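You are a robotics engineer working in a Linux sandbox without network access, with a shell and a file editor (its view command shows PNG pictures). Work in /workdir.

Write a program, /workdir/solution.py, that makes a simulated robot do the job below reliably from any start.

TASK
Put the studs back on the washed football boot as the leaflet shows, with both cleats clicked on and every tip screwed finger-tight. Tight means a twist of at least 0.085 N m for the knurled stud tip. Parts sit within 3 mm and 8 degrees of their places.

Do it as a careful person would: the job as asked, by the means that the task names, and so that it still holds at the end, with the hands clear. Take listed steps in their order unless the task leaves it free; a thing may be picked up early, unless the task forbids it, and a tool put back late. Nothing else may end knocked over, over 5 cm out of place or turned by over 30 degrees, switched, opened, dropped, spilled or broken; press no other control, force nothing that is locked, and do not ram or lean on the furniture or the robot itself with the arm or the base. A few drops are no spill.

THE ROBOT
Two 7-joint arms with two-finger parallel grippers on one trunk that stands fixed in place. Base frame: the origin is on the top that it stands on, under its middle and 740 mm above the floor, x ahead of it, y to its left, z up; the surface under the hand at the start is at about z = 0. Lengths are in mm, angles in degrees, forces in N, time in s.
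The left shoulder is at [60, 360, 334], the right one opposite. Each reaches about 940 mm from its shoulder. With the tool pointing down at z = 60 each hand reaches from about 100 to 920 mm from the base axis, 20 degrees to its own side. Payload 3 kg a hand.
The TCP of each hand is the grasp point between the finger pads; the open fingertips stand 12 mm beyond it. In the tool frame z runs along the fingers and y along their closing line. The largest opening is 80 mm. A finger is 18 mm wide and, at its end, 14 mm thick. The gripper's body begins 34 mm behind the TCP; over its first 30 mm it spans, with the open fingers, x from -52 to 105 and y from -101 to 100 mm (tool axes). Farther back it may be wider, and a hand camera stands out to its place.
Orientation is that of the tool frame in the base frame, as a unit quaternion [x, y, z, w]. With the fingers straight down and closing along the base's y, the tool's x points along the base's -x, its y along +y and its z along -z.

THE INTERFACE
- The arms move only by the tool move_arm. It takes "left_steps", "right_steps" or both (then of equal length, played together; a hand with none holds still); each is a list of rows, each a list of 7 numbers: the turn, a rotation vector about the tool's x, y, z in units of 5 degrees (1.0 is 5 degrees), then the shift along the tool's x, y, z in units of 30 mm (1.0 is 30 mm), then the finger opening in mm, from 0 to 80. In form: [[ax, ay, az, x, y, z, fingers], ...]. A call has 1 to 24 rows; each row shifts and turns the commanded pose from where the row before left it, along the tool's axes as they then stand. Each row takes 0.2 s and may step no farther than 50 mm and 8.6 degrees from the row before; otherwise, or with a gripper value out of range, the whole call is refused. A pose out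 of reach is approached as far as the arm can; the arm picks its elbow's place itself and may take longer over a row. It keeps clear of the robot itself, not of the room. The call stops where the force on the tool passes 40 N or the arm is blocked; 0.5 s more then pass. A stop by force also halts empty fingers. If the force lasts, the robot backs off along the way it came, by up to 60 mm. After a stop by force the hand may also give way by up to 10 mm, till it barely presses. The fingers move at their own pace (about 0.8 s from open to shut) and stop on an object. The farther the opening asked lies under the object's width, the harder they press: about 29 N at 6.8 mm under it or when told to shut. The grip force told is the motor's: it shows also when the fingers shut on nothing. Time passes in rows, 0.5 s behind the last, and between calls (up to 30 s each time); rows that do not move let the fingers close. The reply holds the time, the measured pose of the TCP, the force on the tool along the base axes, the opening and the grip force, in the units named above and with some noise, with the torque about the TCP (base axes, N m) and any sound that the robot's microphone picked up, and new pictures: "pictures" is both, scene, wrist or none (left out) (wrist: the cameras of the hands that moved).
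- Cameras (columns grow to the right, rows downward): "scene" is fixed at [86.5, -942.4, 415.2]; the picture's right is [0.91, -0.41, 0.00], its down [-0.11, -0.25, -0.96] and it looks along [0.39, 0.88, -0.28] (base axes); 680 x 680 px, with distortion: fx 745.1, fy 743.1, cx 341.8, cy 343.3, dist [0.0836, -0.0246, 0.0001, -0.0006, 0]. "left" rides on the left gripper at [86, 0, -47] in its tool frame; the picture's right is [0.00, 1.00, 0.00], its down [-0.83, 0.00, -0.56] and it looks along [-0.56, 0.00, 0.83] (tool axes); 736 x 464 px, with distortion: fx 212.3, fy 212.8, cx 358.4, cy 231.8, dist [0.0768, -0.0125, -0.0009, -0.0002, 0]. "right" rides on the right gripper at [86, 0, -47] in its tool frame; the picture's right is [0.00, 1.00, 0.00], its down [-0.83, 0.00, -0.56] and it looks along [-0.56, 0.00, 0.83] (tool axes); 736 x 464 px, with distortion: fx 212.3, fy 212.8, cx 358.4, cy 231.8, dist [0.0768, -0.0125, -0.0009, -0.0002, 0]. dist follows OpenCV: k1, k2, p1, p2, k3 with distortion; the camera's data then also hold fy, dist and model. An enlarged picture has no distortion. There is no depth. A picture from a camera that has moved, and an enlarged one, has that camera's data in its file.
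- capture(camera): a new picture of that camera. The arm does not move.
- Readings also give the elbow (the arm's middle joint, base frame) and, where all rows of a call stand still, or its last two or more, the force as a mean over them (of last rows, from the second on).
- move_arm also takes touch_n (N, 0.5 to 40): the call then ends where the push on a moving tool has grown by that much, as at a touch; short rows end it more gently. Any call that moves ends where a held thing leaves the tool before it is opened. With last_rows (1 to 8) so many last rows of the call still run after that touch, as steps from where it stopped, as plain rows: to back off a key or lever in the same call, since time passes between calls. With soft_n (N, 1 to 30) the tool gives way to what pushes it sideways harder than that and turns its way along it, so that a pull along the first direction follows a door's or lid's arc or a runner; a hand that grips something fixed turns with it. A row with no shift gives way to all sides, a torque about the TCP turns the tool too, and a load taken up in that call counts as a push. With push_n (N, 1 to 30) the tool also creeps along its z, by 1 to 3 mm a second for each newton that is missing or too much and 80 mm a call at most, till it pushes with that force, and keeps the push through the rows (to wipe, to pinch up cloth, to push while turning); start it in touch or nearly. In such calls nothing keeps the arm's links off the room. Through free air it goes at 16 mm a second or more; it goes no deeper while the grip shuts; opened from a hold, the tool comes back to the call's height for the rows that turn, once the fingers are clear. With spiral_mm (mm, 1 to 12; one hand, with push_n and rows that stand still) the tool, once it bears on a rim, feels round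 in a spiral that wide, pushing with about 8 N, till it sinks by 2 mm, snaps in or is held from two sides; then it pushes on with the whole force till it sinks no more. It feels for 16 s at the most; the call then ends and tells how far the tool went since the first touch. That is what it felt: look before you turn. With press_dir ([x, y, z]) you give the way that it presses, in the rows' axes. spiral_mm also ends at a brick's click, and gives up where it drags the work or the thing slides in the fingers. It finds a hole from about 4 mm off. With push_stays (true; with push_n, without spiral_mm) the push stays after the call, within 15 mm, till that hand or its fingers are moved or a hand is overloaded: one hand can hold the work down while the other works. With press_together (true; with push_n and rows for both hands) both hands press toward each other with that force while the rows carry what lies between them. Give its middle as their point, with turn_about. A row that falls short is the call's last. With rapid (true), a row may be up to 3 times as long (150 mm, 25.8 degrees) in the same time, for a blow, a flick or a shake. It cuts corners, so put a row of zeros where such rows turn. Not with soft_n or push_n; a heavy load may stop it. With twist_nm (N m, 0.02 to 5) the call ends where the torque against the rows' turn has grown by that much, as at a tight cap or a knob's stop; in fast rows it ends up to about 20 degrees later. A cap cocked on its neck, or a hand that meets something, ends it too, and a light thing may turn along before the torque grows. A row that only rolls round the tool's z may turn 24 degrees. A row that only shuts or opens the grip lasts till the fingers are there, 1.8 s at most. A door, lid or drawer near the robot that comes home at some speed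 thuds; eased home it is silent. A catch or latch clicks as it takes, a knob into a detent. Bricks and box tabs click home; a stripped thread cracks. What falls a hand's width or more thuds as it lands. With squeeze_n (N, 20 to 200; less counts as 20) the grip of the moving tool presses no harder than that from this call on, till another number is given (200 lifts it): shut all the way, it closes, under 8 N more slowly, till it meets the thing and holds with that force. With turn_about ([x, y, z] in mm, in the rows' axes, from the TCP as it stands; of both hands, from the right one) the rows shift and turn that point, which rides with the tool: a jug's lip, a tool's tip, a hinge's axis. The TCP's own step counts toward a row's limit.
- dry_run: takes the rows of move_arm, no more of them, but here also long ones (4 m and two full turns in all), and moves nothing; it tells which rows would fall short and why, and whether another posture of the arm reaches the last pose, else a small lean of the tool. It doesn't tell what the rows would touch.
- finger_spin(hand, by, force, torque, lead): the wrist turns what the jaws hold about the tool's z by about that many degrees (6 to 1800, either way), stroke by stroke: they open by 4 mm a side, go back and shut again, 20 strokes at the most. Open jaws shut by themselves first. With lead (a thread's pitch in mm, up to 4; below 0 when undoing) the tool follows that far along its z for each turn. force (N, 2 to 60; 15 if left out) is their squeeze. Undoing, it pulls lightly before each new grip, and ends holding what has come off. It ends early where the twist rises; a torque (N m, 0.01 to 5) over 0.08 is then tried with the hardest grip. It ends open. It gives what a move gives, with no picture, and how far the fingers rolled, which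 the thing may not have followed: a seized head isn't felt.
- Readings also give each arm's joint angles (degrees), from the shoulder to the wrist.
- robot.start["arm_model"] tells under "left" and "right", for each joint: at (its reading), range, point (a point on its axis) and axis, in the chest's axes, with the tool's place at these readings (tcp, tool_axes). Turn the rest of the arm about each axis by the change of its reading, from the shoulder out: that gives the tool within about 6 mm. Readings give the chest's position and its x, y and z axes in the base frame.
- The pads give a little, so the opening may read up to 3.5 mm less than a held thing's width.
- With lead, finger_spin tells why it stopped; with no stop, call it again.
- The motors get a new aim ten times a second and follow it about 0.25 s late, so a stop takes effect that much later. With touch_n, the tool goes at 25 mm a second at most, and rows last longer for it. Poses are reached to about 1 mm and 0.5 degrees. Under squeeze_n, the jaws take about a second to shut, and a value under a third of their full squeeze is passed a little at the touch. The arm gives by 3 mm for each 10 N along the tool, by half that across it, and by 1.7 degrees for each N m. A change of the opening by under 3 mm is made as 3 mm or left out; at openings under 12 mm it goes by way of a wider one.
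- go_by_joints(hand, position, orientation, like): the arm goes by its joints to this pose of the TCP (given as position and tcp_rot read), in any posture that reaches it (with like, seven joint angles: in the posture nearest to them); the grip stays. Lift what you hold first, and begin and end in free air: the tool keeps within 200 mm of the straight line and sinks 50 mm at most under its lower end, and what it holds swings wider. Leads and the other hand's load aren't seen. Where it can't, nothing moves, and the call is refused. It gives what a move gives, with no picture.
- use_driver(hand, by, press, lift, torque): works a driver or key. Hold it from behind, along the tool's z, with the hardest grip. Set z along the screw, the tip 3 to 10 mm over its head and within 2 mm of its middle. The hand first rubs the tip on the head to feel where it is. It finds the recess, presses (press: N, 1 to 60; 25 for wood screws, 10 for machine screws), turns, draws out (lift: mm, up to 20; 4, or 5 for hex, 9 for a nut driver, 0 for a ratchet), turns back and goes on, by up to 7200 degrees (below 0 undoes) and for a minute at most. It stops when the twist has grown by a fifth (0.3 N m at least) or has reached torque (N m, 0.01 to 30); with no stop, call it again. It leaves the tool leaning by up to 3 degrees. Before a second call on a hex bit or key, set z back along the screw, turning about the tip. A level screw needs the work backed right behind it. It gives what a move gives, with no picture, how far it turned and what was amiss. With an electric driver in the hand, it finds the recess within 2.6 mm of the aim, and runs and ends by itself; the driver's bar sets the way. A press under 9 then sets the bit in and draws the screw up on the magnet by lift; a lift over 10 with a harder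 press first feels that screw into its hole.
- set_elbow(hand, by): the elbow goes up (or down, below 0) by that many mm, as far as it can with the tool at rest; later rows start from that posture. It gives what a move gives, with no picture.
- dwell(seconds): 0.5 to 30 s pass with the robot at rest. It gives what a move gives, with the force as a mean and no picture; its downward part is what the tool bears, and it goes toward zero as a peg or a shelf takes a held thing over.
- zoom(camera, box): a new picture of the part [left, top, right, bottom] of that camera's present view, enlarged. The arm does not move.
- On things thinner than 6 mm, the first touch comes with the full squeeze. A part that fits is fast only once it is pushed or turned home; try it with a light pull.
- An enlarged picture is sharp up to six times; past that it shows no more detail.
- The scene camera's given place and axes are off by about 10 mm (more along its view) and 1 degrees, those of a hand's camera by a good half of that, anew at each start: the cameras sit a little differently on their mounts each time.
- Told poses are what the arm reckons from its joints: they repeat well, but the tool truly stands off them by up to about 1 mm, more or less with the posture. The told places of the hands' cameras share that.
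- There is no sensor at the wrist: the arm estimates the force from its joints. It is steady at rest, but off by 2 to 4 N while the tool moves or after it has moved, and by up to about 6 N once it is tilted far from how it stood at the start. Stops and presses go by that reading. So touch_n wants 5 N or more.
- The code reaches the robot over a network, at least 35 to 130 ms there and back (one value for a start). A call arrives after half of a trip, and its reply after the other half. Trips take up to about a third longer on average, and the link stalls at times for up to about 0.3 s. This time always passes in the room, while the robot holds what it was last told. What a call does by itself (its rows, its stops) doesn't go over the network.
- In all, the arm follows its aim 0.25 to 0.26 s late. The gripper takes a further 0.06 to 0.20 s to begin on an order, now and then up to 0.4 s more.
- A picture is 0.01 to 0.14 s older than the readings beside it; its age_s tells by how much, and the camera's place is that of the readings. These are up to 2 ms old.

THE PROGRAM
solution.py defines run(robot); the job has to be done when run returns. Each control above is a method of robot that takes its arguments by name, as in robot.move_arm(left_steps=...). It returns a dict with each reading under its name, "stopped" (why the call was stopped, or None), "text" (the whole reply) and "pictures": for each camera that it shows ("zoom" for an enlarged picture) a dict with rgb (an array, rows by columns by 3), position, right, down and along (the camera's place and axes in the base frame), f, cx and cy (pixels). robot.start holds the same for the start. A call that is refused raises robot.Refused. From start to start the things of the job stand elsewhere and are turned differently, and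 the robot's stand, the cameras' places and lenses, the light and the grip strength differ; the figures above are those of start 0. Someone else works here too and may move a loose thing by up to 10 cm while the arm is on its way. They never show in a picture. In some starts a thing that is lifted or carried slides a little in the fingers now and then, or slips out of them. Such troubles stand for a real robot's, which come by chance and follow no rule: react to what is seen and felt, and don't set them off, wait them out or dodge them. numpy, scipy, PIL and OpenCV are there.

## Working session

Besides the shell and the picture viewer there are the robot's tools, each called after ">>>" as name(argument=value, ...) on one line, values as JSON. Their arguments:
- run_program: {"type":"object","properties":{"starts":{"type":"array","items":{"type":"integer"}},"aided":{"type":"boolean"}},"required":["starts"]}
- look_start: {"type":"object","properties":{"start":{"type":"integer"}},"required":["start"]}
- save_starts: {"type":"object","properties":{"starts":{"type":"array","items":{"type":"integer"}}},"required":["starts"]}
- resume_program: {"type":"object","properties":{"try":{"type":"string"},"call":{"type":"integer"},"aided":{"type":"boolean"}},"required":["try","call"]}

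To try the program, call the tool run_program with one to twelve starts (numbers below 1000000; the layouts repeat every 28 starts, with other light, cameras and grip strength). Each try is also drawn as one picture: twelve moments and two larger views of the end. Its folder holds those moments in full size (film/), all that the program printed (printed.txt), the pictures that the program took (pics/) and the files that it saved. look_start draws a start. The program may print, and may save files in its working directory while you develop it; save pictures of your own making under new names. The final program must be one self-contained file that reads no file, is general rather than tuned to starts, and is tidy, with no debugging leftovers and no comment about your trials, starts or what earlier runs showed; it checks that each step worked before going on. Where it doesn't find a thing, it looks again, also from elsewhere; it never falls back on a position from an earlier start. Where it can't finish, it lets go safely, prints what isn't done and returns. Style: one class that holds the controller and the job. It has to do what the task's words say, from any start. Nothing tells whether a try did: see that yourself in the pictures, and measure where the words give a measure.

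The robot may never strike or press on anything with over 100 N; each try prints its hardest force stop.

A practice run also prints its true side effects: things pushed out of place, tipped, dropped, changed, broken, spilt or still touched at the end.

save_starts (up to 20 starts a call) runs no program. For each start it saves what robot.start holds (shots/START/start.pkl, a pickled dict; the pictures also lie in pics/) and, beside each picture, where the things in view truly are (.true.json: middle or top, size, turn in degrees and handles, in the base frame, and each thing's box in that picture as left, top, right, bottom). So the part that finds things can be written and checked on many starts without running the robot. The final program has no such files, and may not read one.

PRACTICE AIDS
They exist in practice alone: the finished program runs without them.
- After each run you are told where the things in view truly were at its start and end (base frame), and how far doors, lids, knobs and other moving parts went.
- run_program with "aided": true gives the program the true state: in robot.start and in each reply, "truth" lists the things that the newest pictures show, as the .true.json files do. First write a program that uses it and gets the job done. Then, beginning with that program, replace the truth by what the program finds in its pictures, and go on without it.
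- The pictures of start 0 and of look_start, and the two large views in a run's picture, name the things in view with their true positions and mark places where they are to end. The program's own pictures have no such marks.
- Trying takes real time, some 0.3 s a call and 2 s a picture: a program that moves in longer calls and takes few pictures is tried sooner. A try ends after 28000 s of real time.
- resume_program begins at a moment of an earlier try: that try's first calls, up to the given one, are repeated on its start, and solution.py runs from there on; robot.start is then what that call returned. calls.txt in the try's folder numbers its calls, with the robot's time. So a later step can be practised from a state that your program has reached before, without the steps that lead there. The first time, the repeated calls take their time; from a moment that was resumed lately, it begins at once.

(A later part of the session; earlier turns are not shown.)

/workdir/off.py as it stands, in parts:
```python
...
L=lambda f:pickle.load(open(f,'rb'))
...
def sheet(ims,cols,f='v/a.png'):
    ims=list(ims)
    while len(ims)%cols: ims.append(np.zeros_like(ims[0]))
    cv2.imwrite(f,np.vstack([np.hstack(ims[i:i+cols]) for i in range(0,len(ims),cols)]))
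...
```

```bash
cd /workdir && sed -n 1010,1545p job.py; cat dbg.py
```

```text
    def leeway(self, places, axes, opening, spare):
        """The hand's least distances, at each place, to the tall things and to the table and the low things."""
        points = self.hand_points(opening) @ axes.T + places[:, None]
        tall = np.minimum.reduce([self.room_distance(points), *(self.base_distance(h, points) for h in HANDS)]).min(1)
        low = np.full(points.shape[:2], 30.0)
        low[points[..., 2] < 50] = self.low_distance(points[points[..., 2] < 50], spare)
        return tall, np.minimum(low.min(1), points[:, :len(self.shell), 2].min(1) - 2)

    @staticmethod
    def crampedness(tall, low):
        return 10 * np.exp(-tall.min() / 4) + 4 * np.exp(-low.min() / 2.5)

    @staticmethod
    def way_out(place, axes):
        """Places that lead a little up from a pose, and then back along the tool."""
        return np.array([place] + [place + 8 * UP - back * axes[:, 2] for back in range(0, 170, 14)])

    def way_in(self, place, axes, opening, spare):
        """The way between free air and a pose near the table, with its cost, or None.

        The shapes of the tall things are drawn with some spare, which the way may use up.
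        """
        places = self.way_out(place, axes)
        for count in (1, len(places)):
            tall, low = self.leeway(places[:count], axes, opening, spare)
            if tall[:5].min() < -4 or low[:5].min() < 0:
                return None
        free = np.logical_and.accumulate((tall >= min(*tall[:5], 6)) & (low >= min(*low[:5], 3)))
        return {"places": places[free], "axes": axes, "opening": opening, "room": np.minimum(tall, low + 8)[free],
                "cost": self.crampedness(tall[free], low[free])}

    def reach(self, hand, way):
        """The plan for an arm to come in along a way from the roomiest place on it that it can follow, or None."""
        posture = self.best_posture(hand, way["places"][0], way["axes"], clearance=8)
        if posture is None:
            return None
        chain = self.follow(hand, posture[0], [(place, way["axes"]) for place in way["places"][1:]])
        gaps = self.arm_clearance(hand, chain, self.parked(self.other(hand), way["places"][0]))
        room = np.minimum(np.minimum(way["room"][:len(chain)], gaps), 28)[np.logical_and.accumulate(gaps > 8)]
        if room[4:].max(initial=0) < 9:
            return None
        door = 4 + (room - 0.5 * np.arange(len(room)))[4:].argmax()
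        alike = sum(plan["hand"] == hand and np.linalg.norm(plan["places"][0] - way["places"][0]) < 30
                    and self.angle_between(plan["axes"], way["axes"]) < 30 for plan in self.failed)
        return {**way, "hand": hand, "places": way["places"][:door + 1], "inmost": chain[0], "door": chain[door],
                "cost": way["cost"] + posture[1] + (28 - room[door]) / 20 + 2 * alike}

    def best_plan(self, hand, ways):
        """The cheapest plan along any of the ways, or None."""
        best = None
        for way in sorted(filter(None, ways), key=lambda way: way["cost"]):
            if best and best["cost"] < way["cost"] + 0.3:
                break
            best = min(filter(None, (best, self.reach(hand, way))), key=lambda plan: plan["cost"], default=None)
        return best

    def enter(self, plan):
        """Brings the tool in along a plan, till it is a short way from the end."""
        hand, self.underway = plan["hand"], plan
        self.park(self.other(hand), plan["places"][0])
        self.travel(hand, plan["door"])
        self.inside[hand] = plan
        self.glide(hand, plan["places"][4], plan["axes"])

    def leave(self, hand):
        """Takes the tool back out into free air."""
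        plan = self.inside[hand]
        if plan:
            self.ease(hand)
            place = self.pose(hand)[0]
            if place[2] < plan["places"][1][2]:
                self.glide(hand, place + 9 * UP)
            self.glide(hand, plan["places"][-1])
            self.inside[hand] = None

    def ease(self, hand):
        """Backs off upward till the tool no longer presses."""
        for _ in range(3):
            push = self.state[f"{hand}_ft_force"][2]
            if push > 5:
                self.glide(hand, self.pose(hand)[0] + 0.33 * push * UP)

    def settle(self, hand, place, axes=None):
        """Moves the tool to a pose in free air, and trims what the joints' friction leaves."""
        for _ in range(4):
            self.glide(hand, place, axes)
            if np.linalg.norm((self.pose(hand)[0] - place)[:2]) < 0.35:
                break

    def feel_down(self, hand, level):
        """Lowers the tool to a level or till it touches."""
        self.glide(hand, np.r_[self.pose(hand)[0][:2], level], step=2, touch_n=6)

    # ------------------------------------------------------------------ gripping and regripping

    def in_tool(self, part, place, axes):
        return {**part, "at": (part["at"] - place) @ axes, "axis": part["axis"] @ axes}

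    def in_room(self, held, place, axes):
        return {**held, "at": place + axes @ held["at"], "axis": axes @ held["axis"]}

    @staticmethod
    def lean_of(held):
        """The tilt of the tool at which a held part stands upright."""
        return np.degrees(np.arctan2(held["axis"][0], -held["axis"][2]))

    @staticmethod
    def pad_depth(axes, opening):
        """How far the open fingers' lowest corner lies under the TCP."""
        corners = np.array([[-9, 0, 10], [-7, 0, FINGERTIP], [7, 0, FINGERTIP], [9, 0, 10]])
        return -(corners @ axes[2]).min() + abs(axes[2, 1]) * (opening / 2 + 14)

    def grip_pose(self, part, grip):
        """The tool's pose and opening for a grip on a part's round body, and how far along the pads the body lies.

        A grip is (yaw, tilt, bank, aside, depth); the last two put the body in the pads' grooves or beside them.
        """
        shape, axes, (aside, depth) = SHAPES[part["kind"]], self.attitude(*grip[:3]), grip[3:]
        opening = shape["width"] + 8
        place = part["at"] + shape["grip"] * part["axis"] - aside * axes[:, 0]
        level = self.underside(part) + (1.2 if depth else shape["fingertips"]) + self.pad_depth(axes, opening)
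        depth = max((place[2] - level) / axes[2, 2], depth)
        return place - depth * axes[:, 2], axes, opening, depth

    def grip_way(self, part, grip):
        """The way in for a grip, if the hand has room and its camera sees the part on the way, else None."""
        place, axes, opening, depth = self.grip_pose(part, grip)
        way = self.way_in(place, axes, opening, part["at"]) if depth < 11.3 else None
        if way is None:
            return None
        sight = np.linspace(part["at"] + 2 * UP, self.lens_at("left", way["places"][4], axes)["position"], 40)[1:]
        if min(self.room_distance(sight).min(), self.low_distance(sight, part["at"]).min()) < 1:
            return None
        return {**way, "part": part, "grip": np.array(grip, float), "held": self.in_tool(part, place, axes)}

    def polished(self, part, grip, rounds, dice):
        """A grip that is changed in small random steps to be less cramped, with its cost."""
        low, high = np.array([[grip[0] - 15, -38, -10, -6, 8.5], [grip[0] + 15, 64, 10, 6, 10.5]])
        best = np.inf, grip
        for step in range(rounds):
            grip = np.clip(best[1] + dice.normal(0, [6, 4, 3, 1.5, 0.7]) * dice.uniform() * bool(step), low, high)
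            place, axes, opening, depth = self.grip_pose(part, grip)
            tall, beside = self.leeway(self.way_out(place, axes)[[0, 1, 3]], axes, opening, part["at"])
            cost = self.crampedness(tall, beside) * np.exp(max(depth - 11, 0) + max(0.3 - beside.min(), 0) + abs(grip[2]) / 25)
            best = min(best, (cost, grip), key=lambda option: option[0])
        return best

    def grips(self, part, tilts=TILTS):
        """Plans to grip a part: the roomy ones, by how nearly upright they hold it, and then the cramped ones."""
        if self.tilt_of(part) % 180:
            heading = np.degrees(np.arctan2(*part["axis"][1::-1]))
            groups = [[(yaw, tilt, 0, np.clip(-tilt / 6, -2, 2), 9)] for yaw in (heading, heading + 180) for tilt in tilts]
        else:
            groups = [[(yaw, tilt, 0, aside, 9) for yaw in range(0, 360, 8) for aside in (-5.5, 5.5)] for tilt in tilts]
            groups = [[(yaw, 0, 0, 0, 0) for yaw in range(0, 360, 8)]] * (self.tilt_of(part) == 0) + groups
        groups.sort(key=lambda group: abs(self.lean_of({"axis": part["axis"] @ self.attitude(*group[0][:2])})))
        cramped = []
        for group in groups:
            ways = [self.grip_way(part, grip) for grip in group]
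            plans = sorted(filter(None, (self.best_plan(hand, ways) for hand in self.sole)), key=lambda plan: plan["cost"])
            yield from (plan for plan in plans if plan["cost"] < ROOMY)
            cramped += [plan for plan in plans if plan["cost"] >= ROOMY]
        if tilts is TILTS:
            dice, seeds = np.random.default_rng(0), {}
            for _, grip in sorted((self.polished(part, grip, 1, dice) for group in groups for grip in group), key=lambda o: o[0]):
                seeds.setdefault((grip[0] // 24, grip[1] // 16), grip)
            ways = [self.grip_way(part, self.polished(part, grip, 150, dice)[1]) for grip in list(seeds.values())[:16]]
            cramped += filter(None, (self.reach(hand, way) for way in ways if way for hand in self.sole))
            yield from sorted(cramped, key=lambda plan: plan["cost"])

    def straight_grip(self, part, hands):
        """The best plan to grip an upright part from straight above with room to spare, or None."""
        ways = [self.grip_way(part, (yaw, 0, 0, 0, 0)) for yaw in range(0, 360, 12)] * (self.tilt_of(part) == 0)
        ways = [way for way in ways if way and way["cost"] < ROOMY]
        plan = min(filter(None, (self.best_plan(hand, ways) for hand in hands)), key=lambda plan: plan["cost"], default=None)
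        return plan if plan and plan["cost"] < ROOMY + 1 else None

    def free_spots(self, spare):
        """Places with room to set a part down: on the table, the roomiest first, and then on the block."""
        spots = self.level_grid([400, self.boot[1], 5], (240, 480), 40).reshape(-1, 3)
        room = np.minimum.reduce([self.room_distance(spots + 90 * UP) - 25, self.room_distance(spots),
                                  1.5 * self.low_distance(spots, spare),
                                  *(self.base_distance(hand, spots) - 60 for hand in HANDS)])
        stretch = np.max([np.linalg.norm((spots - self.shoulder[hand])[:, :2], axis=1) for hand in HANDS], axis=0)
        order = np.argsort(stretch / 5 - np.minimum(room, 110))
        spots = list(spots[order][room[order] > 50][::2][:24])
        if "block" in self.boards:
            rim = np.array([[x, y, 45] for x in (-64, -25, 25, 64) for y in (-38, 0, 38) if abs(x) == 64 or y])
            spots += [spot for spot in self.placed(rim, self.boards["block"])
                      if all(np.linalg.norm((spot - part["at"])[:2]) > 30 for part in self.loose)]
        return spots

    def releases(self, hand, held, tilts, spare, every=False):
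        """Plans to set a held part down with the tool at these tilts: the best one for each spot, or every one."""
        for tilt, spot in itertools.product(tilts, self.free_spots(spare)):
            ways = []
            for yaw in range(0, 360, 20):
                axes = self.attitude(yaw, tilt)
                part = self.resting(held["kind"], spot, axes @ held["axis"])
                place = part["at"] - axes @ held["at"]
                place[2] = max(place[2], self.ground(spot) + self.pad_depth(axes, 0) + 0.6)
                way = self.way_in(place, axes, SHAPES[held["kind"]]["width"] + 8, spare)
                rests = min(SHAPES[held["kind"]]["tilts"], key=lambda tilt: abs(tilt - self.tilt_of(part)))
                axis = self.turn(2, np.degrees(np.arctan2(*part["axis"][1::-1]))) @ self.turn(1, rests) @ UP
                ways.append(way and {**way, "part": {**self.resting(held["kind"], spot, axis), "merit": 2.0}})
                if place[2] + (self.shell @ axes[2]).min() < 2.5:
                    break
            plans = (self.best_plan(hand, group) for group in (np.c_[ways] if every else [ways]))
            yield from (plan for plan in plans if plan and plan["cost"] < 6)

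    def plan_standing(self, hand, held, hands, spare):
        """A plan to stand a held part up where one of the hands can grip it from straight above, or None."""
        lean = self.lean_of(held)
        key = hand, held["kind"], round(lean), round(held["at"][0]), tuple(hands)
        if key not in self.memo and -52 < lean < 62:
            slacks = (0, 3, 6) if held["kind"] == "tip" else (0, 9, 18)
            plans = self.releases(hand, held, [lean - np.sign(lean) * slack for slack in slacks[:1 + 2 * (abs(lean) > 28)]], spare)
            self.memo[key] = next((plan for plan in plans if self.straight_grip(plan["part"], hands)), None)
        return self.memo.get(key)

    def plan_lying(self, hand, held, spare):
        """A plan to lay a held part down where a slanted grip can stand it up next, or None."""
        lean = self.lean_of(held)
        tilt = np.clip(lean - np.copysign(90, lean), -28, 44)
        for plan in itertools.islice(self.releases(hand, held, [tilt], spare, every=True), 80):
            if self.tilt_of(plan["part"]) > 90 or any(
                    self.plan_standing(grip["hand"], grip["held"], HANDS, spare)
                    for grip in self.grips(plan["part"], (47, 44, -30))):
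                return plan
        return None

    def plan_fetch(self, parts, hands):
        """The plan for a straight grip on one of the parts, else for a grip that leads to one, else None."""
        self.memo = {}
        for part in parts:
            plan = self.straight_grip(part, hands)
            if plan:
                return plan
        for part, standing in itertools.product(parts, (True, False)):
            for plan in self.grips(part):
                if (self.plan_standing(plan["hand"], plan["held"], HANDS if self.tilt_of(part) else hands, part["at"])
                        if standing else self.plan_lying(plan["hand"], plan["held"], part["at"])):
                    return plan
                if standing and self.tilt_of(part) > 150:
                    break
        return None

    def choose(self, kind, hands):
        """The plan for the next grip on a part of this kind; it looks further afield if none is listed."""
        for lookouts in [[], *LOOKOUTS]:
            if len(lookouts):
                self.survey(self.boot[:2] + lookouts)
            plan = self.plan_fetch([part for part in self.loose if part["kind"] == kind], hands)
            if plan:
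                return plan
        raise Trouble(f"no {NAMES[kind]} is to be found within reach")

    def pick(self, plan):
        """Grips a part after a close look. Tells the plan as it went, or None if the look showed something else."""
< truncated lines 260-349 >
...:
                awkward = (240 - stroke) / 40 if kind == "tip" else -0.5 * inward @ plan["axes"][:, 0]
                plans.append({**plan, "stroke": stroke - 15, "cost": plan["cost"] + awkward})
        return min(plans, key=lambda plan: plan["cost"], default=None)

    def sight_seat(self, hand, seat):
        """Finds the boot anew by the open bushes nearest to a seat, and tells where the seat is."""
        bushes = sorted((bush for bush in BUSHES if self.done.get(tuple(bush)) != "tip"),
                        key=lambda bush: np.linalg.norm(bush - seat))
        bushes = np.array(bushes[:1 if (bushes[0] == seat).all() else 4])
        picture = self.zoom(hand, self.on_sole(hand, bushes), 20)
        rings = [(bush, *self.bush_ring(picture, self.on_sole(hand, bush), 9, tuple(bush) in self.done)) for bush in bushes]
        pairs = np.array([(self.on_sole(hand, bush), ring) for bush, ring, quality in rings if quality > 0.5])
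        if len(pairs) < (len(bushes) + 1) // 2:
            raise Trouble("the bushes are not where they were")
        expected, seen = (pairs @ [1, 1j, 0]).T
        spin = np.exp(1j * np.angle(np.vdot(expected - expected.mean(), seen) + 1))
        for sole in [self.boot, *self.sole.values()]:
            middle = (complex(*sole[:2]) - expected.mean()) * spin + seen.mean()
            sole[:3] = middle.real, middle.imag, sole[2] + np.angle(spin, deg=True)
        return self.on_sole(hand, seat)

    def sunk(self, hand, seat):
        """How far the held part's foot is under the top of its seat."""
        foot = self.underside(self.in_room(self.held[hand], *self.pose(hand))) - self.sole[hand][3]
        return seat[2] + RIM * (self.held[hand]["kind"] != "cleat") - foot

    def offer(self, hand, seat):
        """Lowers the held part onto its seat till it touches."""
        plan, kind = self.inside[hand], self.held[hand]["kind"]
        held = self.check_grip(hand)
        sight = held["at"] - self.lens[hand]["position"]
        in_groove = held["at"] - sight * held["at"][0] / sight[0]
        if (held["fit"] < 0.35 or abs(held["at"][0]) > 3 or abs(self.lean_of(held)) > 7
                or abs(self.state[f"{hand}_width"] - SHAPES[kind]["width"]) > 0.9):
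            raise Trouble(f"the {NAMES[kind]} has shifted in the fingers")
        self.held[hand] = {**held, "at": in_groove, "axis": -UP}
        place = self.sight_seat(hand, seat) - plan["axes"] @ in_groove
        place[2] = self.pose(hand)[0][2] + self.sunk(hand, seat)
        self.settle(hand, place + (6 if kind == "tip" else 4) * UP, plan["axes"])
        self.feel_down(hand, place[2] - 10)

    def press(self, hand, force, rolls=(0,) * 6):
        """Pushes along the tool with a steady force while it rolls by these steps."""
        rows = [[0, 0, roll / 5, 0, 0, 0, self.opening[hand]] for roll in rolls]
        self.call("move_arm", **{f"{hand}_steps": rows}, push_n=force)

    def wriggle(self, hand, seat, depth):
        """Twists the held part to and fro under a light push till it has slid so deep onto its seat."""
        for _ in range(4):
            if self.sunk(hand, seat) < depth:
                self.press(hand, 8, (13, 13, -13, -13, -13, -13, 13, 13))
        if self.sunk(hand, seat) < depth:
            raise Trouble(f"the {NAMES[self.held[hand]['kind']]} does not go onto its seat")

    def let_go(self, hand):
        """Opens the fingers around a part on the sole."""
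        self.ease(hand)
        held, self.held[hand] = self.held[hand], None
        self.fingers(hand, SHAPES[held["kind"]]["width"] + 7)

    def click_on(self, hand, seat):
        """Puts the held cleat on its peg and presses, harder each time, till it snaps."""
        self.snapped = False
        self.offer(hand, seat)
        self.wriggle(hand, seat, 1.8)
        for force in (10, 14, 18, 22, 26, 30, 30):
            if not self.snapped:
                self.press(hand, force)
        if not self.snapped:
            raise Trouble("the cleat does not snap on")
        self.let_go(hand)
        return True

    def slip_on(self, hand, seat):
        """Slips the held collar over its bush."""
        self.offer(hand, seat)
        self.wriggle(hand, seat, 2.8)
        self.let_go(hand)
        return True

    def roll(self, hand, angle, lead=0.0):
        """Rolls the tool about its own axis while it follows a thread of this pitch."""
        count = int(abs(angle) / 23) + 1
        row = [0, 0, angle / count / 5, 0, 0, lead * angle / count / 360 / 30, self.opening[hand]]
        self.call("move_arm", **{f"{hand}_steps": [row] * count})

    def screw_in(self, hand, seat):
        """Starts the held tip in its bush, runs it most of the way down in long strokes, and tightens it."""
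        plan = self.inside[hand]
        self.offer(hand, seat)
        self.wriggle(hand, seat, -1.6)
        self.glide(hand, self.pose(hand)[0] - UP)
        strokes = int(np.ceil(900 / plan["stroke"]))
        for stroke in range(1, strokes + 1):
            self.roll(hand, 900 / strokes, PITCH)
            level = self.on_sole(hand, seat)[2] + RIM + 19.3 - PITCH * 2.5 * stroke / strokes
            place = np.r_[self.pose(hand)[0][:2], level]
            self.held[hand] = None
            self.fingers(hand, 19)
            self.roll(hand, -900 / strokes)
            self.settle(hand, place, plan["axes"])
            if stroke < strokes and abs(self.fingers(hand, 0) - SHAPES["tip"]["width"]) > 2:
                self.fingers(hand, 19)
                return False
        return self.tighten(hand)

    def tighten(self, hand):
        """Turns the tip between the fingers on till the wrist feels the twist, and tells whether it did."""
        self.opening[hand] = 21.0
        for twist in (TWISTS[0], TWISTS[0], TWISTS[1]):
            reply = self.call("finger_spin", hand=hand, by=400, force=60, torque=twist, lead=PITCH)
            if "rose to the torque" in (reply["stopped"] or ""):
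                return True
        return False

    def excess(self, hand, kind, seat):
        """Feels with shut fingertips how far the top of what is on a seat stands above where it should."""
        level = self.on_sole(hand, seat)[2] + TOPS[kind] + FINGERTIP
        self.glide(hand, np.r_[self.pose(hand)[0][:2], level + 9])
        self.fingers(hand, 0)
        self.feel_down(hand, level - 4)
        return self.pose(hand)[0][2] - level

    def mount_part(self, kind, seat):
        """Puts one part on its seat and checks that it is home."""
        hands = [hand for hand in self.sole if self.plan_seat(hand, kind, seat)]
        if not hands:
            raise Trouble(f"no hand reaches the seat of the {NAMES[kind]}")
        hand = self.fetch(kind, hands)
        self.enter(self.plan_seat(hand, kind, seat))
        fast = {"cleat": self.click_on, "tip": self.screw_in}.get(kind, self.slip_on)(hand, seat)
        excess = self.excess(hand, kind, seat)
        self.leave(hand)
        if not fast or abs(excess) > 1.3:
            raise Trouble(f"the {NAMES[kind]} is not home")
        self.done[tuple(seat)], self.underway = kind, None

    def recover(self):
        """Gets both hands out and empty after a step that did not work, and looks for what fell."""
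        self.failed += filter(None, [self.underway])
        for hand in HANDS:
            self.leave(hand)
            if self.held[hand]:
                self.put_aside(hand, HANDS)
        while self.lost:
            self.survey([self.lost.pop()])

    def persist(self, step, *arguments):
        """Does a step, and tries again from free air when it does not work."""
        for tries_left in range(5, -1, -1):
            try:
                self.recover()
                return step(*arguments)
            except (Trouble, self.robot.Refused) as trouble:
                if not tries_left:
                    raise Trouble(trouble) from None
                print(f"Trying again: {trouble}")

    def withdraw(self):
        """Takes both arms clear of the work."""
        for hand in HANDS:
            self.park(hand, np.array([700, 0, 0]))

    def run(self):
        """Does the whole job and tells what is left undone."""
        steps = list(STEPS)
        try:
            for hand in HANDS:
                self.persist(self.get_bearings, hand)
            self.persist(self.survey, self.boot[:2] + LOOKOUTS[0])
            while steps:
                self.persist(self.mount_part, *steps[0])
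                steps.pop(0)
        except Trouble as trouble:
            print(f"Giving up: {trouble}")
        try:
            self.persist(self.withdraw)
        except Trouble as trouble:
            print(f"The arms stay where they are: {trouble}")
        print("Not fitted: " + ", ".join(NAMES[kind] for kind, _ in steps) if steps else "All studs are on the boot.")


def run(robot):
    BootJob(robot).run()

# ---- development only ----
import pickle, time, traceback, functools
np.set_printoptions(suppress=True, precision=1, linewidth=200)
def short(v):
        if 'door' in v: return f"<{v['hand'][0]} {np.round(v.get('grip', [])).astype(int)} c{v['cost']:.1f} {short(v['part']) if 'part' in v else ''}>"
        if 'kind' in v: return f"({v['kind']} {v['at']} {np.round(v['axis'], 2).tolist() if abs(v['axis'][2]) < .9995 else ''} {v.get('fit', v.get('merit', 0)):.2f})"
        if 'clock' in v: return str(v['stopped'])
        return str({k: short(x) for k, x in v.items()})
    if isinstance(v, (float, np.floating)): return f'{v:.1f}'
    if isinstance(v, (list, tuple)): return ' '.join(map(short, v))
    return str(v)
LOG = open('log.txt', 'w', buffering=1)
class Dev(BootJob):
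    depth = 0
    def log(self, *a): print(f"{self.state['clock']:.0f}", ' ' * self.depth, *a, file=LOG)
    def call(self, control, **kw):
        j7 = self.joints(kw['hand'])[6] if 'hand' in kw else 0
        r = super().call(control, **kw); self.ncall = getattr(self, 'ncall', 0) + 1
        heard = [l for l in r['text'].split('\n') if l.startswith('heard')]
        if heard or r['stopped'] and 'as much as was asked' not in r['stopped'] or control == 'finger_spin' or 'spiral_mm' in kw:
            self.log('!', control, heard, str(r['stopped'])[:110], *([r.get('fingers rolled'), r.get('strokes'), j7, r[kw['hand'] + '_joint angles'][6]] if control == 'finger_spin' else []))
        return r
    def photograph(self, hand, box=None):
        p = super().photograph(hand, box); self.last = p; return p
    def true_near(self, hand, at):
        if 'truth' not in self.robot.start: return ''
        T = [t for t in self.robot.capture(camera=hand)['truth'] if t['size'][0] < 30]
        if not T: return 'T none'
        t = min(T, key=lambda t: np.linalg.norm(np.array(t['centre']) - at))
        return f"T {t['name'][:5]}{np.array(t['centre']) - at}/{t['tilt']}"
    def tiles(self, spot):
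        r = super().tiles(spot)
        if r and 'truth' in self.robot.start:
            self.T = getattr(self, 'T', {})
            for t in self.robot.start['truth'] + self.robot.capture(camera=r[0]['hand'])['truth']: self.T[t['name'], tuple(t['centre'])] = t
        return r
    def choose(self, kind, hands):
        if not self.done and not hasattr(self, 'first'):
            self.first = 1; pickle.dump({**self.snapshot(), 'truth': list(getattr(self, 'T', {}).values())}, open('s00.pkl', 'wb'))
        return super().choose(kind, hands)
    def keep(self, name, **kw):
        self.nkeep = getattr(self, 'nkeep', 0) + 1
        pickle.dump({**self.last, 'rgb': self.last['rgb'].astype('f2'), **kw}, open(f'k{self.nkeep:03d}_{name}.pkl', 'wb'))
    def snapshot(self):
        return {k: getattr(self, k) for k in ('opening', 'mount', 'lens', 'tint', 'sole', 'boot', 'leaflet', 'boards', 'loose', 'done', 'held', 'inside', 'blanks', 'lost', 'failed')}
def traced(name, extra=None):
    def method(self, *a, **kw):
        self.depth += 1; t0 = time.process_time()
        try: r = getattr(BootJob, name)(self, *a, **kw)
        except Exception as e:
            self.depth -= 1; self.log(name, 'RAISED', repr(e)[:150], hs(self, a, 0) if a and isinstance(a[0], str) and a[0] in HANDS else ''); raise
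        self.depth -= 1; dt = time.process_time() - t0
        self.log(name, short([x for x in a if not isinstance(x, dict)])[:60], '->', short(r), extra(self, a, r) if extra else '', f'cpu{dt:.0f}' if dt > 5 else '')
        return r
    setattr(Dev, name, method)
def hs(j, a, r):
    h = a[0]; return f"p{np.array(j.state[h + '_position'])} F{np.array(j.state[h + '_ft_force'])} w{j.state[h + '_width']} g{j.state[h + '_grasp_force']}"
def kept(name):
    def f(j, a, r):
        j.keep(name, result=r, args=a, mount=j.mount, pose=j.pose(a[0]), width=j.state[a[0] + '_width'], boards=j.boards, sole=j.sole); return f"k{j.nkeep} w{j.state[a[0] + '_width']} " + (
            j.true_near(a[0], (r or a[1])['at']) if name == 'examine' else j.true_near(a[0], j.in_room(r, *j.pose(a[0]))['at']) if name == 'check_grip' else '')
    return f
traced('get_bearings', lambda j, a, r: f"mount{np.round(j.mount[a[0]], 2).tolist()} sole{j.sole[a[0]]} leaf{j.leaflet}")
traced('survey', lambda j, a, r: f"{short(j.boards)} " + ' '.join(f"{p['kind'][0]}{p['at'][:2].round().astype(int)}{p['merit']:.1f}" for p in j.loose))
for n in ('plan_fetch', 'excess'): traced(n)
traced('put_aside', lambda j, a, r: short(j.underway) + j.true_near(a[0], j.underway['part']['at']))
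for n in ('examine', 'check_grip', 'sight_seat'): traced(n, kept(n))
for n in ('offer', 'wriggle', 'click_on', 'screw_in'): traced(n, lambda j, a, r: hs(j, a, r) + (f' sunk{j.sunk(*a[:2]):.1f}' if j.held[a[0]] else ''))
def quiet(name):
    def method(self, *a, **kw):
        try: return getattr(BootJob, name)(self, *a, **kw)
        except Exception as e:
            h = a[0]['hand'] if isinstance(a[0], dict) else a[0]
            self.log(name, 'RAISED', repr(e)[:150], hs(self, [h], 0), self.joints(h)); raise
    setattr(Dev, name, method)
for n in ('pick', 'travel', 'leave'): quiet(n)
def snap(j, a, r):
    pickle.dump(j.snapshot(), open(f"s{sum(1 + (k == 'tip') for k in j.done.values()):02d}.pkl", 'wb')); return f"DONE boot{j.boot}"
traced('mount_part', snap)
def resumed(robot, run, start, snap):
    class Fake: pass
    f = Fake(); f.start = pickle.load(open(f'/workdir/shots/{start}/start.pkl', 'rb')) if start < 28 else pickle.load(open(f'/workdir/runs/{run}_start{start}/start.pkl', 'rb'))
    j = Dev(f); j.robot = robot; j.state = robot.start
    for k, v in pickle.load(open(f'/workdir/runs/{run}_start{start}/s{snap:02d}.pkl', 'rb')).items():
        if k != 'truth': setattr(j, k, v)
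    j.first = 1
    return j
def run(robot):
    pickle.dump(robot.start, open('start.pkl', 'wb'))
    j = Dev(robot)
    try: j.run()
    except Exception: traceback.print_exc(limit=-3)
    print('clock', j.state['clock'], 'done', sum(1 + (k == 'tip') for k in j.done.values()))
```

```bash
cd /workdir && sed -n 1266,1362p job.py
```

```text
    def pick(self, plan):
        """Grips a part after a close look. Tells the plan as it went, or None if the look showed something else."""
        hand, listed = plan["hand"], plan["part"]
        self.fingers(hand, plan["opening"])
        self.enter(plan)
        part = self.examine(hand, listed)
        if part and part["kind"] == listed["kind"] and part["axis"] @ listed["axis"] > 0.96:
            swing = np.angle(complex(*part["axis"][:2]) * complex(*listed["axis"][:2]).conjugate(), deg=True)
            turns = [swing] if self.tilt_of(part) % 180 else (0, -2, 2, -4, 4)
            plan = self.best_plan(hand, [self.grip_way(part, plan["grip"] + [turn, 0, 0, 0, 0]) for turn in turns])
        else:
            plan = None
        if plan is None:
            self.leave(hand)
            if part is None:
                self.blanks.append(listed)
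                self.survey([listed["at"]])
            return None
        self.inside[hand] = plan
        self.settle(hand, plan["places"][1], plan["axes"])
        self.feel_down(hand, plan["places"][0][2])
        if self.pose(hand)[0][2] > plan["places"][0][2] + 1.5:
            raise Trouble(f"the fingers met something beside the {NAMES[part['kind']]}")
        if abs(self.fingers(hand, 0) - SHAPES[part["kind"]]["width"] - 0.3) > 1.8:
            self.fingers(hand, plan["opening"])
            raise Trouble(f"the fingers missed the {NAMES[part['kind']]}")
        self.loose = [known for known in self.loose if known is not part]
        held = self.in_tool(part, *self.pose(hand))
        self.held[hand] = {**held, "at": held["at"] * [1, 0, 1]}
        self.leave(hand)
        return plan

    def check_grip(self, hand):
        """Looks at the part in the fingers and notes how it sits there."""
        place, axes = self.pose(hand)
        part = self.in_room(self.held[hand], place, axes)
        jaws = place, axes, self.state[f"{hand}_width"]
        picture = self.cut_out(self.zoom(hand, part["at"], 14), part["at"], 18, 9)
        guesses = [{**part, "axis": Rotation.from_rotvec(swing * axes[:, 1], degrees=True).apply(part["axis"])}
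                   for swing in (0, -10, 10, -20, 20, -35, 35)]
        guesses = self.search(picture, guesses, 6, jaws, axes[:, :2].T * [[1], [0.15]])
        part = max((self.refine(picture, guess, (axes * [3, 0.6, 0.3]).T, axes[:, 1], jaws) for guess in guesses[:3]),
                   key=lambda fitted: fitted["fit"])
        self.held[hand] = self.in_tool(part, place, axes)
        return self.held[hand]

    def put_aside(self, hand, hands):
        """Sets the held part down where it can be gripped better."""
        held = self.check_grip(hand)
        self.memo = {}
        plan = (self.plan_standing(hand, held, hands, None) or self.plan_standing(hand, held, HANDS, None)
                or self.plan_lying(hand, held, None) or next(self.releases(hand, held, [0], None), None))
        if plan is None:
            raise Trouble(f"there is no room to set the {NAMES[held['kind']]} down")
        self.enter(plan)
        self.glide(hand, plan["places"][1], plan["axes"])
        self.feel_down(hand, plan["places"][0][2] - 1.5)
        self.held[hand] = None
        self.fingers(hand, plan["opening"])
        self.loose.insert(0, plan["part"])
        self.leave(hand)

    def fetch(self, kind, hands):
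        """Gets a part of this kind upright into one of the hands, and tells which."""
        for _ in range(12):
            plan = self.pick(self.choose(kind, hands))
            if plan and not plan["grip"][1:].any() and plan["hand"] in hands:
                return plan["hand"]
            if plan:
                self.put_aside(plan["hand"], hands)
        raise Trouble(f"no {NAMES[kind]} could be gripped upright")

    # ------------------------------------------------------------------ the work on the sole

    def plan_seat(self, hand, kind, seat):
        """The plan to come straight down on a seat with room to roll the wrist, for a tip by a long stroke, or None."""
        places = self.on_sole(hand, seat) + np.outer([12, 20, 30, 42, 58, 72], UP)
        inward = self.unit(self.placed(np.array([0, -20, 0]), self.boot) - places[0] * [1, 1, 0])
        rolls = np.arange(-30, 241 if kind == "tip" else 31, 15)
        low, high = self.limits[hand][6]
        idle = self.parked(self.other(hand), places[0])
        plans = []
        for yaw in range(0, 360, 20):
            plan = self.reach(hand, {"places": places, "axes": self.attitude(yaw), "room": places[:, 2] - 190, "cost": 0})
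            if plan is None:
                continue
            rolled = plan["inmost"] + np.outer(rolls, np.eye(7)[6] * MIRROR[hand])
            _, _, tcp, axes = self.links(hand, rolled)
            free = ((self.arm_clearance(hand, rolled, idle) > 5) & (self.hand_clearance(tcp + 25 * UP, axes[6], 24) > 3)
                    & (rolled[:, 6] > low + 15) & (rolled[:, 6] < high - 15))
            stroke = np.r_[-99, rolls][np.argmin(np.r_[free, False])]
            if stroke >= (105 if kind == "tip" else 30):
                awkward = (240 - stroke) / 40 if kind == "tip" else -0.5 * inward @ plan["axes"][:, 0]
                plans.append({**plan, "stroke": stroke - 15, "cost": plan["cost"] + awkward})
        return min(plans, key=lambda plan: plan["cost"], default=None)
```

```bash
cd /workdir && cut -c1-230 runs/033_start33/log.txt | sed -n 60,175p
```

```text
422   examine left -> (tip [ 362.4 -360.2    8. ]  2.00) k21 w20.9 T knurl[-0.4 -0.8  0. ]/0 
437     check_grip left -> (tip [-0.1  0.7 11. ]  0.68) k22 w13.0 T knurl[ 0.  -0.5  0.6]/0 
437     sight_seat left [-21.  91. 150.] -> [218.9  43.1 149.7] k23 w13.0  
442    offer left [-21.  91. 150.] -> None p[218.8  42.8 170.2] F[ 0.3 -0.1  1.6] w13.0 g25.9 sunk-0.5 
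442    wriggle left [-21.  91. 150.] -1.6 -> None p[218.8  42.8 170.2] F[ 0.3 -0.1  1.6] w13.0 g25.9 sunk-0.5 
501    ! finger_spin [] None 400.0 3 61.2 -145.1
529    ! finger_spin [] the twist at the wrist rose to the torque asked for 153.0 3 -145.1 -92.0
529   screw_in left [-21.  91. 150.] -> True p[217.7  43.1 166.7] F[1.1 0.8 0.8] w21.6 g0.0 
533   excess left tip [-21.  91. 150.] -> 0.4  
534  mount_part tip [-21.  91. 150.] -> None DONE boot[239.6 -47.5  -0.1] 
534   plan_fetch (tip [ 375.9 -395.7    8. ]  1.33) (tip [153.7 -54.1   8. ]  -> <l [156   0   0   0   0] c0.3 (tip [ 364. -185.    8.]  1.28)>  
542   examine left -> (tip [ 365.6 -182.6    8. ]  2.00) k24 w20.9 T knurl[-0.6 -0.4  0. ]/0 
558     check_grip left -> (tip [-0.5  0.2 10.5]  0.66) k25 w12.6 T knurl[ 0.3 -0.1  0.3]/0 
558     sight_seat left [ 21.  91. 150.] -> [260.1  43.6 149.7] k26 w12.6  
563    offer left [ 21.  91. 150.] -> None p[259.8  43.  169.6] F[0.6 0.8 1.3] w13.0 g25.7 sunk-0.7 
563    wriggle left [ 21.  91. 150.] -1.6 -> None p[259.8  43.  169.6] F[0.6 0.8 1.3] w13.0 g25.7 sunk-0.7 
623    ! finger_spin [] None 400.0 3 56.3 -153.4
648    ! finger_spin [] the twist at the wrist rose to the torque asked for 142.0 3 -153.4 -66.4
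648   screw_in left [ 21.  91. 150.] -> True p[259.5  43.2 166.7] F[0.9 0.9 0.3] w21.6 g0.0 
652   excess left tip [ 21.  91. 150.] -> 0.2  
653  mount_part tip [ 21.  91. 150.] -> None DONE boot[238.7 -46.9  -0.1] 
653   plan_fetch (white [355.8 150.8  19.5]  1.77) (white [390.7 212.3  19.5] -> <l [252   0   0   0   0] c0.5 (white [355.8 150.8  19.5]  1.77)>  
659   examine left -> (white [356.8 151.4  19.5]  2.00) k27 w24.8 T white[-0.8 -1.4  0.5]/0 
672    check_grip left -> (white [-0.3 -0.5  9.2]  0.67) k28 w16.6 T white[-1.5  0.1 -0.4]/0 
672    sight_seat left [-28.   -5.  146.4] -> [210.6 -52.7 146.1] k29 w16.6  
678   offer left [-28.   -5.  146.4] -> None p[211.4 -53.7 159.2] F[1.2 0.6 0.1] w16.6 g25.8 sunk0.5 
680   wriggle left [-28.   -5.  146.4] 2.8 -> None p[211.1 -53.7 155.6] F[-0.2  1.5  8.2] w16.6 g25.8 sunk4.1 
686   excess left white [-28.   -5.  146.4] -> 0.3  
687  mount_part white [-28.   -5.  146.4] -> None DONE boot[238.6 -47.3  -0.1] 
687   plan_fetch (white [390.7 212.3  19.5]  1.74) (white [369.  103.4  19.5] -> <l [228   0   0   0   0] c0.5 (white [390.7 212.3  19.5]  1.74)>  
694   examine left -> (white [391.3 212.7  19.5]  2.00) k30 w24.8 T white[-0.3 -0.7  0.5]/0 
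708    check_grip left -> (white [ 0.3  0.3 10.2]  0.58) k31 w16.9 T white[ 0.5 -0.   0.8]/0 
708    sight_seat left [ 28.   -5.  146.4] -> [267.  -52.3 146.1] k32 w16.9  
711   offer left [ 28.   -5.  146.4] -> None p[267.1 -53.2 156.8] F[-0.9  1.   2. ] w16.9 g26.3 sunk4.3 
711   wriggle left [ 28.   -5.  146.4] 2.8 -> None p[267.1 -53.2 156.8] F[-0.9  1.   2. ] w16.9 g26.3 sunk4.3 
716   excess left white [ 28.   -5.  146.4] -> 0.3  
718  mount_part white [ 28.   -5.  146.4] -> None DONE boot[238.9 -46.7  -0.1] 
718   plan_fetch (white [369.  103.4  19.5]  1.73) (white [377.5 259.7  19.5] -> <l [228   0   0   0   0] c0.5 (white [369.  103.4  19.5]  1.73)>  
728   examine left -> (white [370.  102.8  19.5]  2.00) k33 w24.8 T white[-0.  -0.8  0.5]/0 
747    check_grip left -> (white [ 0.3 -0.3  9.2]  0.70) k34 w16.9 T white[-0.7 -1.4  0.4]/0 
747    sight_seat left [-29.  -50.  146.4] -> [210.3 -98.9 146.1] k35 w16.9  
753   offer left [-29.  -50.  146.4] -> None p[210.7 -98.6 155.8] F[0.2 2.3 2.9] w16.9 g25.9 sunk4.4 
753   wriggle left [-29.  -50.  146.4] 2.8 -> None p[210.7 -98.6 155.8] F[0.2 2.3 2.9] w16.9 g25.9 sunk4.4 
758   excess left white [-29.  -50.  146.4] -> -0.1  
760  mount_part white [-29.  -50.  146.4] -> None DONE boot[239.4 -48.5  -0.1] 
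760   plan_fetch (white [377.5 259.7  19.5]  1.73) left right -> <r [240   0   0   0   0] c0.5 (white [377.5 259.7  19.5]  1.73)>  
773   examine right -> (white [377.8 261.3  19.5]  2.00) k36 w24.8 T white[ 0.2 -1.3  0.5]/0 
790    check_grip right -> (white [ 1.6 -0.2 10.5]  0.57) k37 w16.6 T white[ 2.1 -0.8 -0.9]/0 
790    sight_seat right [ 29.  -50.  146.4] -> [268.3 -97.9 146.3] k38 w16.6  
795   offer right [ 29.  -50.  146.4] -> None p[268.3 -96.8 160.3] F[-0.6  1.4  2.5] w16.6 g26.2 sunk2.2 
798   wriggle right [ 29.  -50.  146.4] 2.8 -> None p[268.8 -97.1 156.4] F[-2.3 -1.5  6.6] w16.6 g25.9 sunk6.1 
803   excess right white [ 29.  -50.  146.4] -> 0.1  
805  mount_part white [ 29.  -50.  146.4] -> None DONE boot[239.4 -47.8  -0.1] 
805   plan_fetch (tip [ 375.9 -395.7    8. ]  1.33) (tip [153.7 -54.1   8. ]  -> <r [8 0 0 0 0] c0.7 (tip [ 375.9 -395.7    8. ]  1.33)>  
815   examine right -> (tip [ 375.9 -395.3    8. ]  2.00) k39 w20.9 T knurl[0.1 0.3 0. ]/0 
828     check_grip right -> (tip [-0.6 -0.6 11.1]  0.63) k40 w12.6 T knurl[-0.6 -1.3 -0.5]/0 
828     sight_seat right [-28.   -5.  146.4] -> [210.1 -53.9 146.3] k41 w12.6  
833    offer right [-28.   -5.  146.4] -> None p[210.1 -53.8 168.3] F[-1.7  1.6  1.6] w12.6 g26.2 sunk-2.3 
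838    wriggle right [-28.   -5.  146.4] -1.6 -> None p[210.2 -53.4 167.6] F[-2.9 -0.2  8.3] w12.6 g25.4 sunk-1.6 
840    ! move_arm [] stopped in row 6 (right hand): the force on the tool passed its limit at 40 N (the readings are from after the
902    ! finger_spin [] None 400.0 3 -105.3 75.7
940    ! finger_spin [] the twist at the wrist rose to the torque asked for 358.0 4 75.7 14.9
940   screw_in right [-28.   -5.  146.4] -> True p[212.  -54.1 162.8] F[0.  0.  0.4] w20.9 g0.0 
944   excess right tip [-28.   -5.  146.4] -> 0.6  
945  mount_part tip [-28.   -5.  146.4] -> None DONE boot[238.1 -49.   -0.1] 
945   plan_fetch (tip [153.7 -54.1   8. ]  1.32) (tip [ 167.9 -106.5    8. ]  -> <r [ 12 -13   6  -4   9] c3.7 (tip [153.7 -54.1   8. ]  1.32)>  cpu10
966   examine right -> (tip [153.  -51.8   8. ]  2.00) k42 w20.9 T knurl[-0.  -1.2  0. ]/0 
975    check_grip right -> (tip [-2.7  0.8 10.3] [-0.24, -0.1, -0.97] 0.44) k43 w13.0 T knurl[ 1.4 -1.5  0.3]/8 
996   put_aside right left right -> None <r [] c0.0 (tip [400.  -9.   8.]  2.00)>T knurl[-3. -0.  0.]/0 
996   plan_fetch (tip [400.  -9.   8.]  2.00) (tip [ 167.9 -106.5    8. ]  1. -> <r [192   0   0   0   0] c0.3 (tip [400.  -9.   8.]  2.00)>  
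999   examine right -> (tip [397.7  -8.5   8. ]  2.00) k44 w20.5 T knurl[-0.7 -0.5  0. ]/0 
1013     check_grip right -> (tip [-0.7 -0.1 11.2]  0.65) k45 w12.6 T knurl[ 0.1 -0.7  0.6]/0 
1013     sight_seat right [ 28.   -5.  146.4] -> [267.2 -55.6 146.3] k46 w12.6  
1018    offer right [ 28.   -5.  146.4] -> None p[267.4 -56.3 166.3] F[-1.1  1.   2.1] w13.0 g26.0 sunk-0.2 
1018    wriggle right [ 28.   -5.  146.4] -1.6 -> None p[267.4 -56.3 166.3] F[-1.1  1.   2.1] w13.0 g26.0 sunk-0.2 
1079    ! finger_spin [] None 400.0 3 -144.5 60.4
1119    ! finger_spin [] the twist at the wrist rose to the torque asked for 184.0 5 60.4 -11.9
1119   screw_in right [ 28.   -5.  146.4] -> True p[269.5 -58.  165.4] F[-1.3  0.6 -0.2] w21.6 g0.1 
1123   excess right tip [ 28.   -5.  146.4] -> 0.3  
1124  mount_part tip [ 28.   -5.  146.4] -> None DONE boot[239.2 -50.6  -0.1] cpu14
1124   plan_fetch (tip [ 167.9 -106.5    8. ]  1.28) (tip [ 183.4 -213.3    8. -> <r [  0 -24   0  -6   9] c3.6 (tip [ 167.9 -106.5    8. ]  1.28)>  
1143   examine right -> (tip [ 165.7 -104.2    8. ]  2.00) k47 w20.9 T knurl[ 1.3 -0.8  0. ]/0 
1150    check_grip right -> (tip [-4.2 -0.2 10.9] [-0.41, -0.0, -0.91] 0.65) k48 w12.6 T knurl[ 1.6 -0.9  0.7]/0 
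1173    travel RAISED Trouble('the right arm was held up on its way') p[541.5  94.3 460.9] F[-1.7  2.4  0.1] w12.6 g26.1 [ -85.3  -26.8  116.1   81.2 -163.4  -32.8   20.2]
1173   put_aside RAISED Trouble('the right arm was held up on its way') p[541.5  94.3 460.9] F[-1.7  2.4  0.1] w12.6 g26.1
1173  mount_part RAISED Trouble('the right arm was held up on its way') 
1173   check_grip right -> (tip [-5.9 -0.8 11.1] [-0.42, -0.0, -0.91] 0.66) k49 w12.6 T knurl[ 0.3 -0.6 -1.9]/78 
1192  put_aside right left right -> None <r [] c0.4 (tip [400.  -10.6   8. ]  2.00)>T knurl[-1.  -2.4  0. ]/0 
1192   plan_fetch (tip [400.  -10.6   8. ]  2.00) (tip [ 183.4 -213.3    8. ]  -> <r [204   0   0   0   0] c0.3 (tip [400.  -10.6   8. ]  2.00)>  
1199   examine right -> (tip [399.1 -11.4   8. ]  2.00) k50 w20.5 T knurl[-0.1 -1.6  0. ]/0 
1213     check_grip right -> (tip [-0.2 -0.5 11.3]  0.62) k51 w13.0 T knurl[-0.2 -1.   0.5]/2 
1213     sight_seat right [-29.  -50.  146.4] -> [ 210.6 -102.   146.3] k52 w13.0  
1216    offer right [-29.  -50.  146.4] -> None p[ 211.1 -101.9  166.4] F[-0.8  0.   1.1] w13.0 g25.5 sunk0.1 
1216    wriggle right [-29.  -50.  146.4] -1.6 -> None p[ 211.1 -101.9  166.4] F[-0.8  0.   1.1] w13.0 g25.5 sunk0.1 
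1278    ! finger_spin [] None 400.0 3 -160.8 62.1
1305    ! finger_spin [] the twist at the wrist rose to the torque asked for 140.0 3 62.1 -17.0
1305   screw_in right [-29.  -50.  146.4] -> True p[ 209.9 -102.4  164.7] F[-0.3  1.4 -1. ] w21.6 g0.0 
1309   excess right tip [-29.  -50.  146.4] -> 0.1  
1310  mount_part tip [-29.  -50.  146.4] -> None DONE boot[239.7 -52.1  -0.1] 
1310   plan_fetch (tip [ 183.4 -213.3    8. ]  1.20) (tip [282.2 -76.    8. ]  -> <l [16  0  0 -6  9] c3.8 (tip [ 183.4 -213.3    8. ]  1.20)>  
1326   examine left -> (tip [ 183.3 -211.5    8. ]  2.00) k53 w20.9 T knurl[-0.3 -0.5  0. ]/0 
1335    check_grip left -> (tip [-4.8  0.1 10.8]  0.67) k54 w12.6 T knurl[-0.2 -1.1  0.2]/0 
1352   put_aside left left right -> None <l [] c0.3 (tip [400.  -12.1   8. ]  2.00)>T knurl[0.  0.1 0. ]/0 
1352   plan_fetch (tip [400.  -12.1   8. ]  2.00) (tip [282.2 -76.    8. ]  1. -> <r [204   0   0   0   0] c0.3 (tip [400.  -12.1   8. ]  2.00)>  
1364   examine right -> (tip [400.1 -11.6   8. ]  2.00) k55 w20.9 T knurl[-0.1 -0.4  0. ]/0 
1379     check_grip right -> (tip [ 0.1  0.1 11.4]  0.58) k56 w12.6 T knurl[-1.8 -1.2 -0.7]/1 
1379     sight_seat right [ 29.  -50.  146.4] -> [ 268.3 -101.   146.3] k57 w12.6  
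1382    offer right [ 29.  -50.  146.4] -> None p[ 268.4 -101.2  166.3] F[-1.7  0.6  1.9] w12.6 g25.9 sunk0.5 
1382    wriggle right [ 29.  -50.  146.4] -1.6 -> None p[ 268.4 -101.2  166.3] F[-1.7  0.6  1.9] w12.6 g25.9 sunk0.5 
1439    ! finger_spin [] None 400.0 3 -149.6 54.2
1468    ! finger_spin [] the twist at the wrist rose to the torque asked for 153.0 3 54.2 4.0
1468   screw_in right [ 29.  -50.  146.4] -> True p[ 268.4 -101.   163.8] F[0.  0.1 0.6] w21.6 g0.1 
1472   excess right tip [ 29.  -50.  146.4] -> 0.1  
1473  mount_part tip [ 29.  -50.  146.4] -> None DONE boot[239.5 -50.9  -0.1] cpu6
```

```bash
cd /workdir && ls runs/033_start33 | head -100 | tr '\n' ' '; ls runs/033_start33/film; tail -5 runs/033_start33/printed.txt | cut -c1-300; ls runs/033_start33/pics | wc -l
```

```text
calls.txt film film.png k001_examine.pkl k002_check_grip.pkl k003_sight_seat.pkl k004_examine.pkl k005_examine.pkl k006_check_grip.pkl k007_examine.pkl k008_examine.pkl k009_check_grip.pkl k010_examine.pkl k011_check_grip.pkl k012_examine.pkl k013_check_grip.pkl k014_sight_seat.pkl k015_examine.pkl k016_check_grip.pkl k017_sight_seat.pkl k018_examine.pkl k019_check_grip.pkl k020_sight_seat.pkl k021_examine.pkl k022_check_grip.pkl k023_sight_seat.pkl k024_examine.pkl k025_check_grip.pkl k026_sight_seat.pkl k027_examine.pkl k028_check_grip.pkl k029_sight_seat.pkl k030_examine.pkl k031_check_grip.pkl k032_sight_seat.pkl k033_examine.pkl k034_check_grip.pkl k035_sight_seat.pkl k036_examine.pkl k037_check_grip.pkl k038_sight_seat.pkl k039_examine.pkl k040_check_grip.pkl k041_sight_seat.pkl k042_examine.pkl k043_check_grip.pkl k044_examine.pkl k045_check_grip.pkl k046_sight_seat.pkl k047_examine.pkl k048_check_grip.pkl k049_check_grip.pkl k050_examine.pkl k051_check_grip.pkl k052_sight_seat.pkl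 k053_examine.pkl k054_check_grip.pkl k055_examine.pkl k056_check_grip.pkl k057_sight_seat.pkl log.txt pics printed.txt s00.pkl s01.pkl s02.pkl s03.pkl s04.pkl s05.pkl s06.pkl s07.pkl s08.pkl s09.pkl s10.pkl s11.pkl s12.pkl s13.pkl s14.pkl solution.py start.pkl 00_0s.png
01_37s.png
02_89s.png
03_145s.png
04_218s.png
05_316s.png
06_501s.png
07_692s.png
08_852s.png
09_1007s.png
10_1278s.png
11_1479s.png
Trying again: the right arm was held up on its way
All studs are on the boot.
clock 1478.7 done 14
302
```

```bash
cd /workdir && cat off.py
```

```text
import pickle, cv2, numpy as np, importlib, glob, time
from job import *
np.set_printoptions(suppress=True, precision=2, linewidth=160)
L=lambda f:pickle.load(open(f,'rb'))
class R: Refused=KeyboardInterrupt
def mkjob(s=0):
    r=R(); r.start=L(f'/workdir/shots/{s}/start.pkl'); return BootJob(r)
def draw(pic,pix,col=(0,255,255),im=None,gain=1.5):
    if im is None: im=np.clip(pic['rgb'][...,::-1]*gain,0,255).astype('uint8').copy()
    for p in pix: cv2.circle(im,tuple(np.round(p*4).astype(int)),4,col,-1,cv2.LINE_AA,2)
    return im
def crop(im,c,h=150,size=300):
    M=np.array([[size/2/h,0,size/2-c[0]*size/2/h],[0,size/2/h,size/2-c[1]*size/2/h]]); return cv2.warpAffine(im,M,(size,size))
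def sheet(ims,cols,f='v/a.png'):
    ims=list(ims)
    while len(ims)%cols: ims.append(np.zeros_like(ims[0]))
    cv2.imwrite(f,np.vstack([np.hstack(ims[i:i+cols]) for i in range(0,len(ims),cols)]))
import json, os
def loadpic(f,hand):
    d=json.load(open(f.replace('.png','.json'))); d={k:(np.array(v) if isinstance(v,list) else v) for k,v in d.items()}
    d['rgb']=cv2.imread(f)[...,::-1].astype('f4'); d['hand']=hand; return d
def load22(s,run='022'):
    d=L(f'/workdir/runs/{run}_start{s}/survey.pkl'); r=R(); r.start=d['start']; j=BootJob(r)
    for k in ('boot','leaflet','sole','mount','tint','boards'): setattr(j,k,d[k])
    for p in d['tiles']+[c[1] for c in d['close']]: p['rgb']=p['rgb'].astype('f4')
    return j,d
```

```bash
cd /workdir && cat > t30.py <<'E'
import sys
from off import *
run=sys.argv[1]
ims=[]
for f in sorted(glob.glob(f'runs/{run}/k*_sight_seat.pkl')):
    p=L(f); im=np.clip(p['rgb'].astype('f4')[...,::-1]*1.3,0,255).astype('uint8')
    im=cv2.resize(im,(490,307)); cv2.putText(im,os.path.basename(f)[:4]+str(p['args'][1][:2]),(5,20),0,.6,(0,255,255),2); ims.append(im)
sheet(ims[int(sys.argv[2]):][:9],3)
E
python t30.py 033_start33 6
```

```text
(no output)
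```

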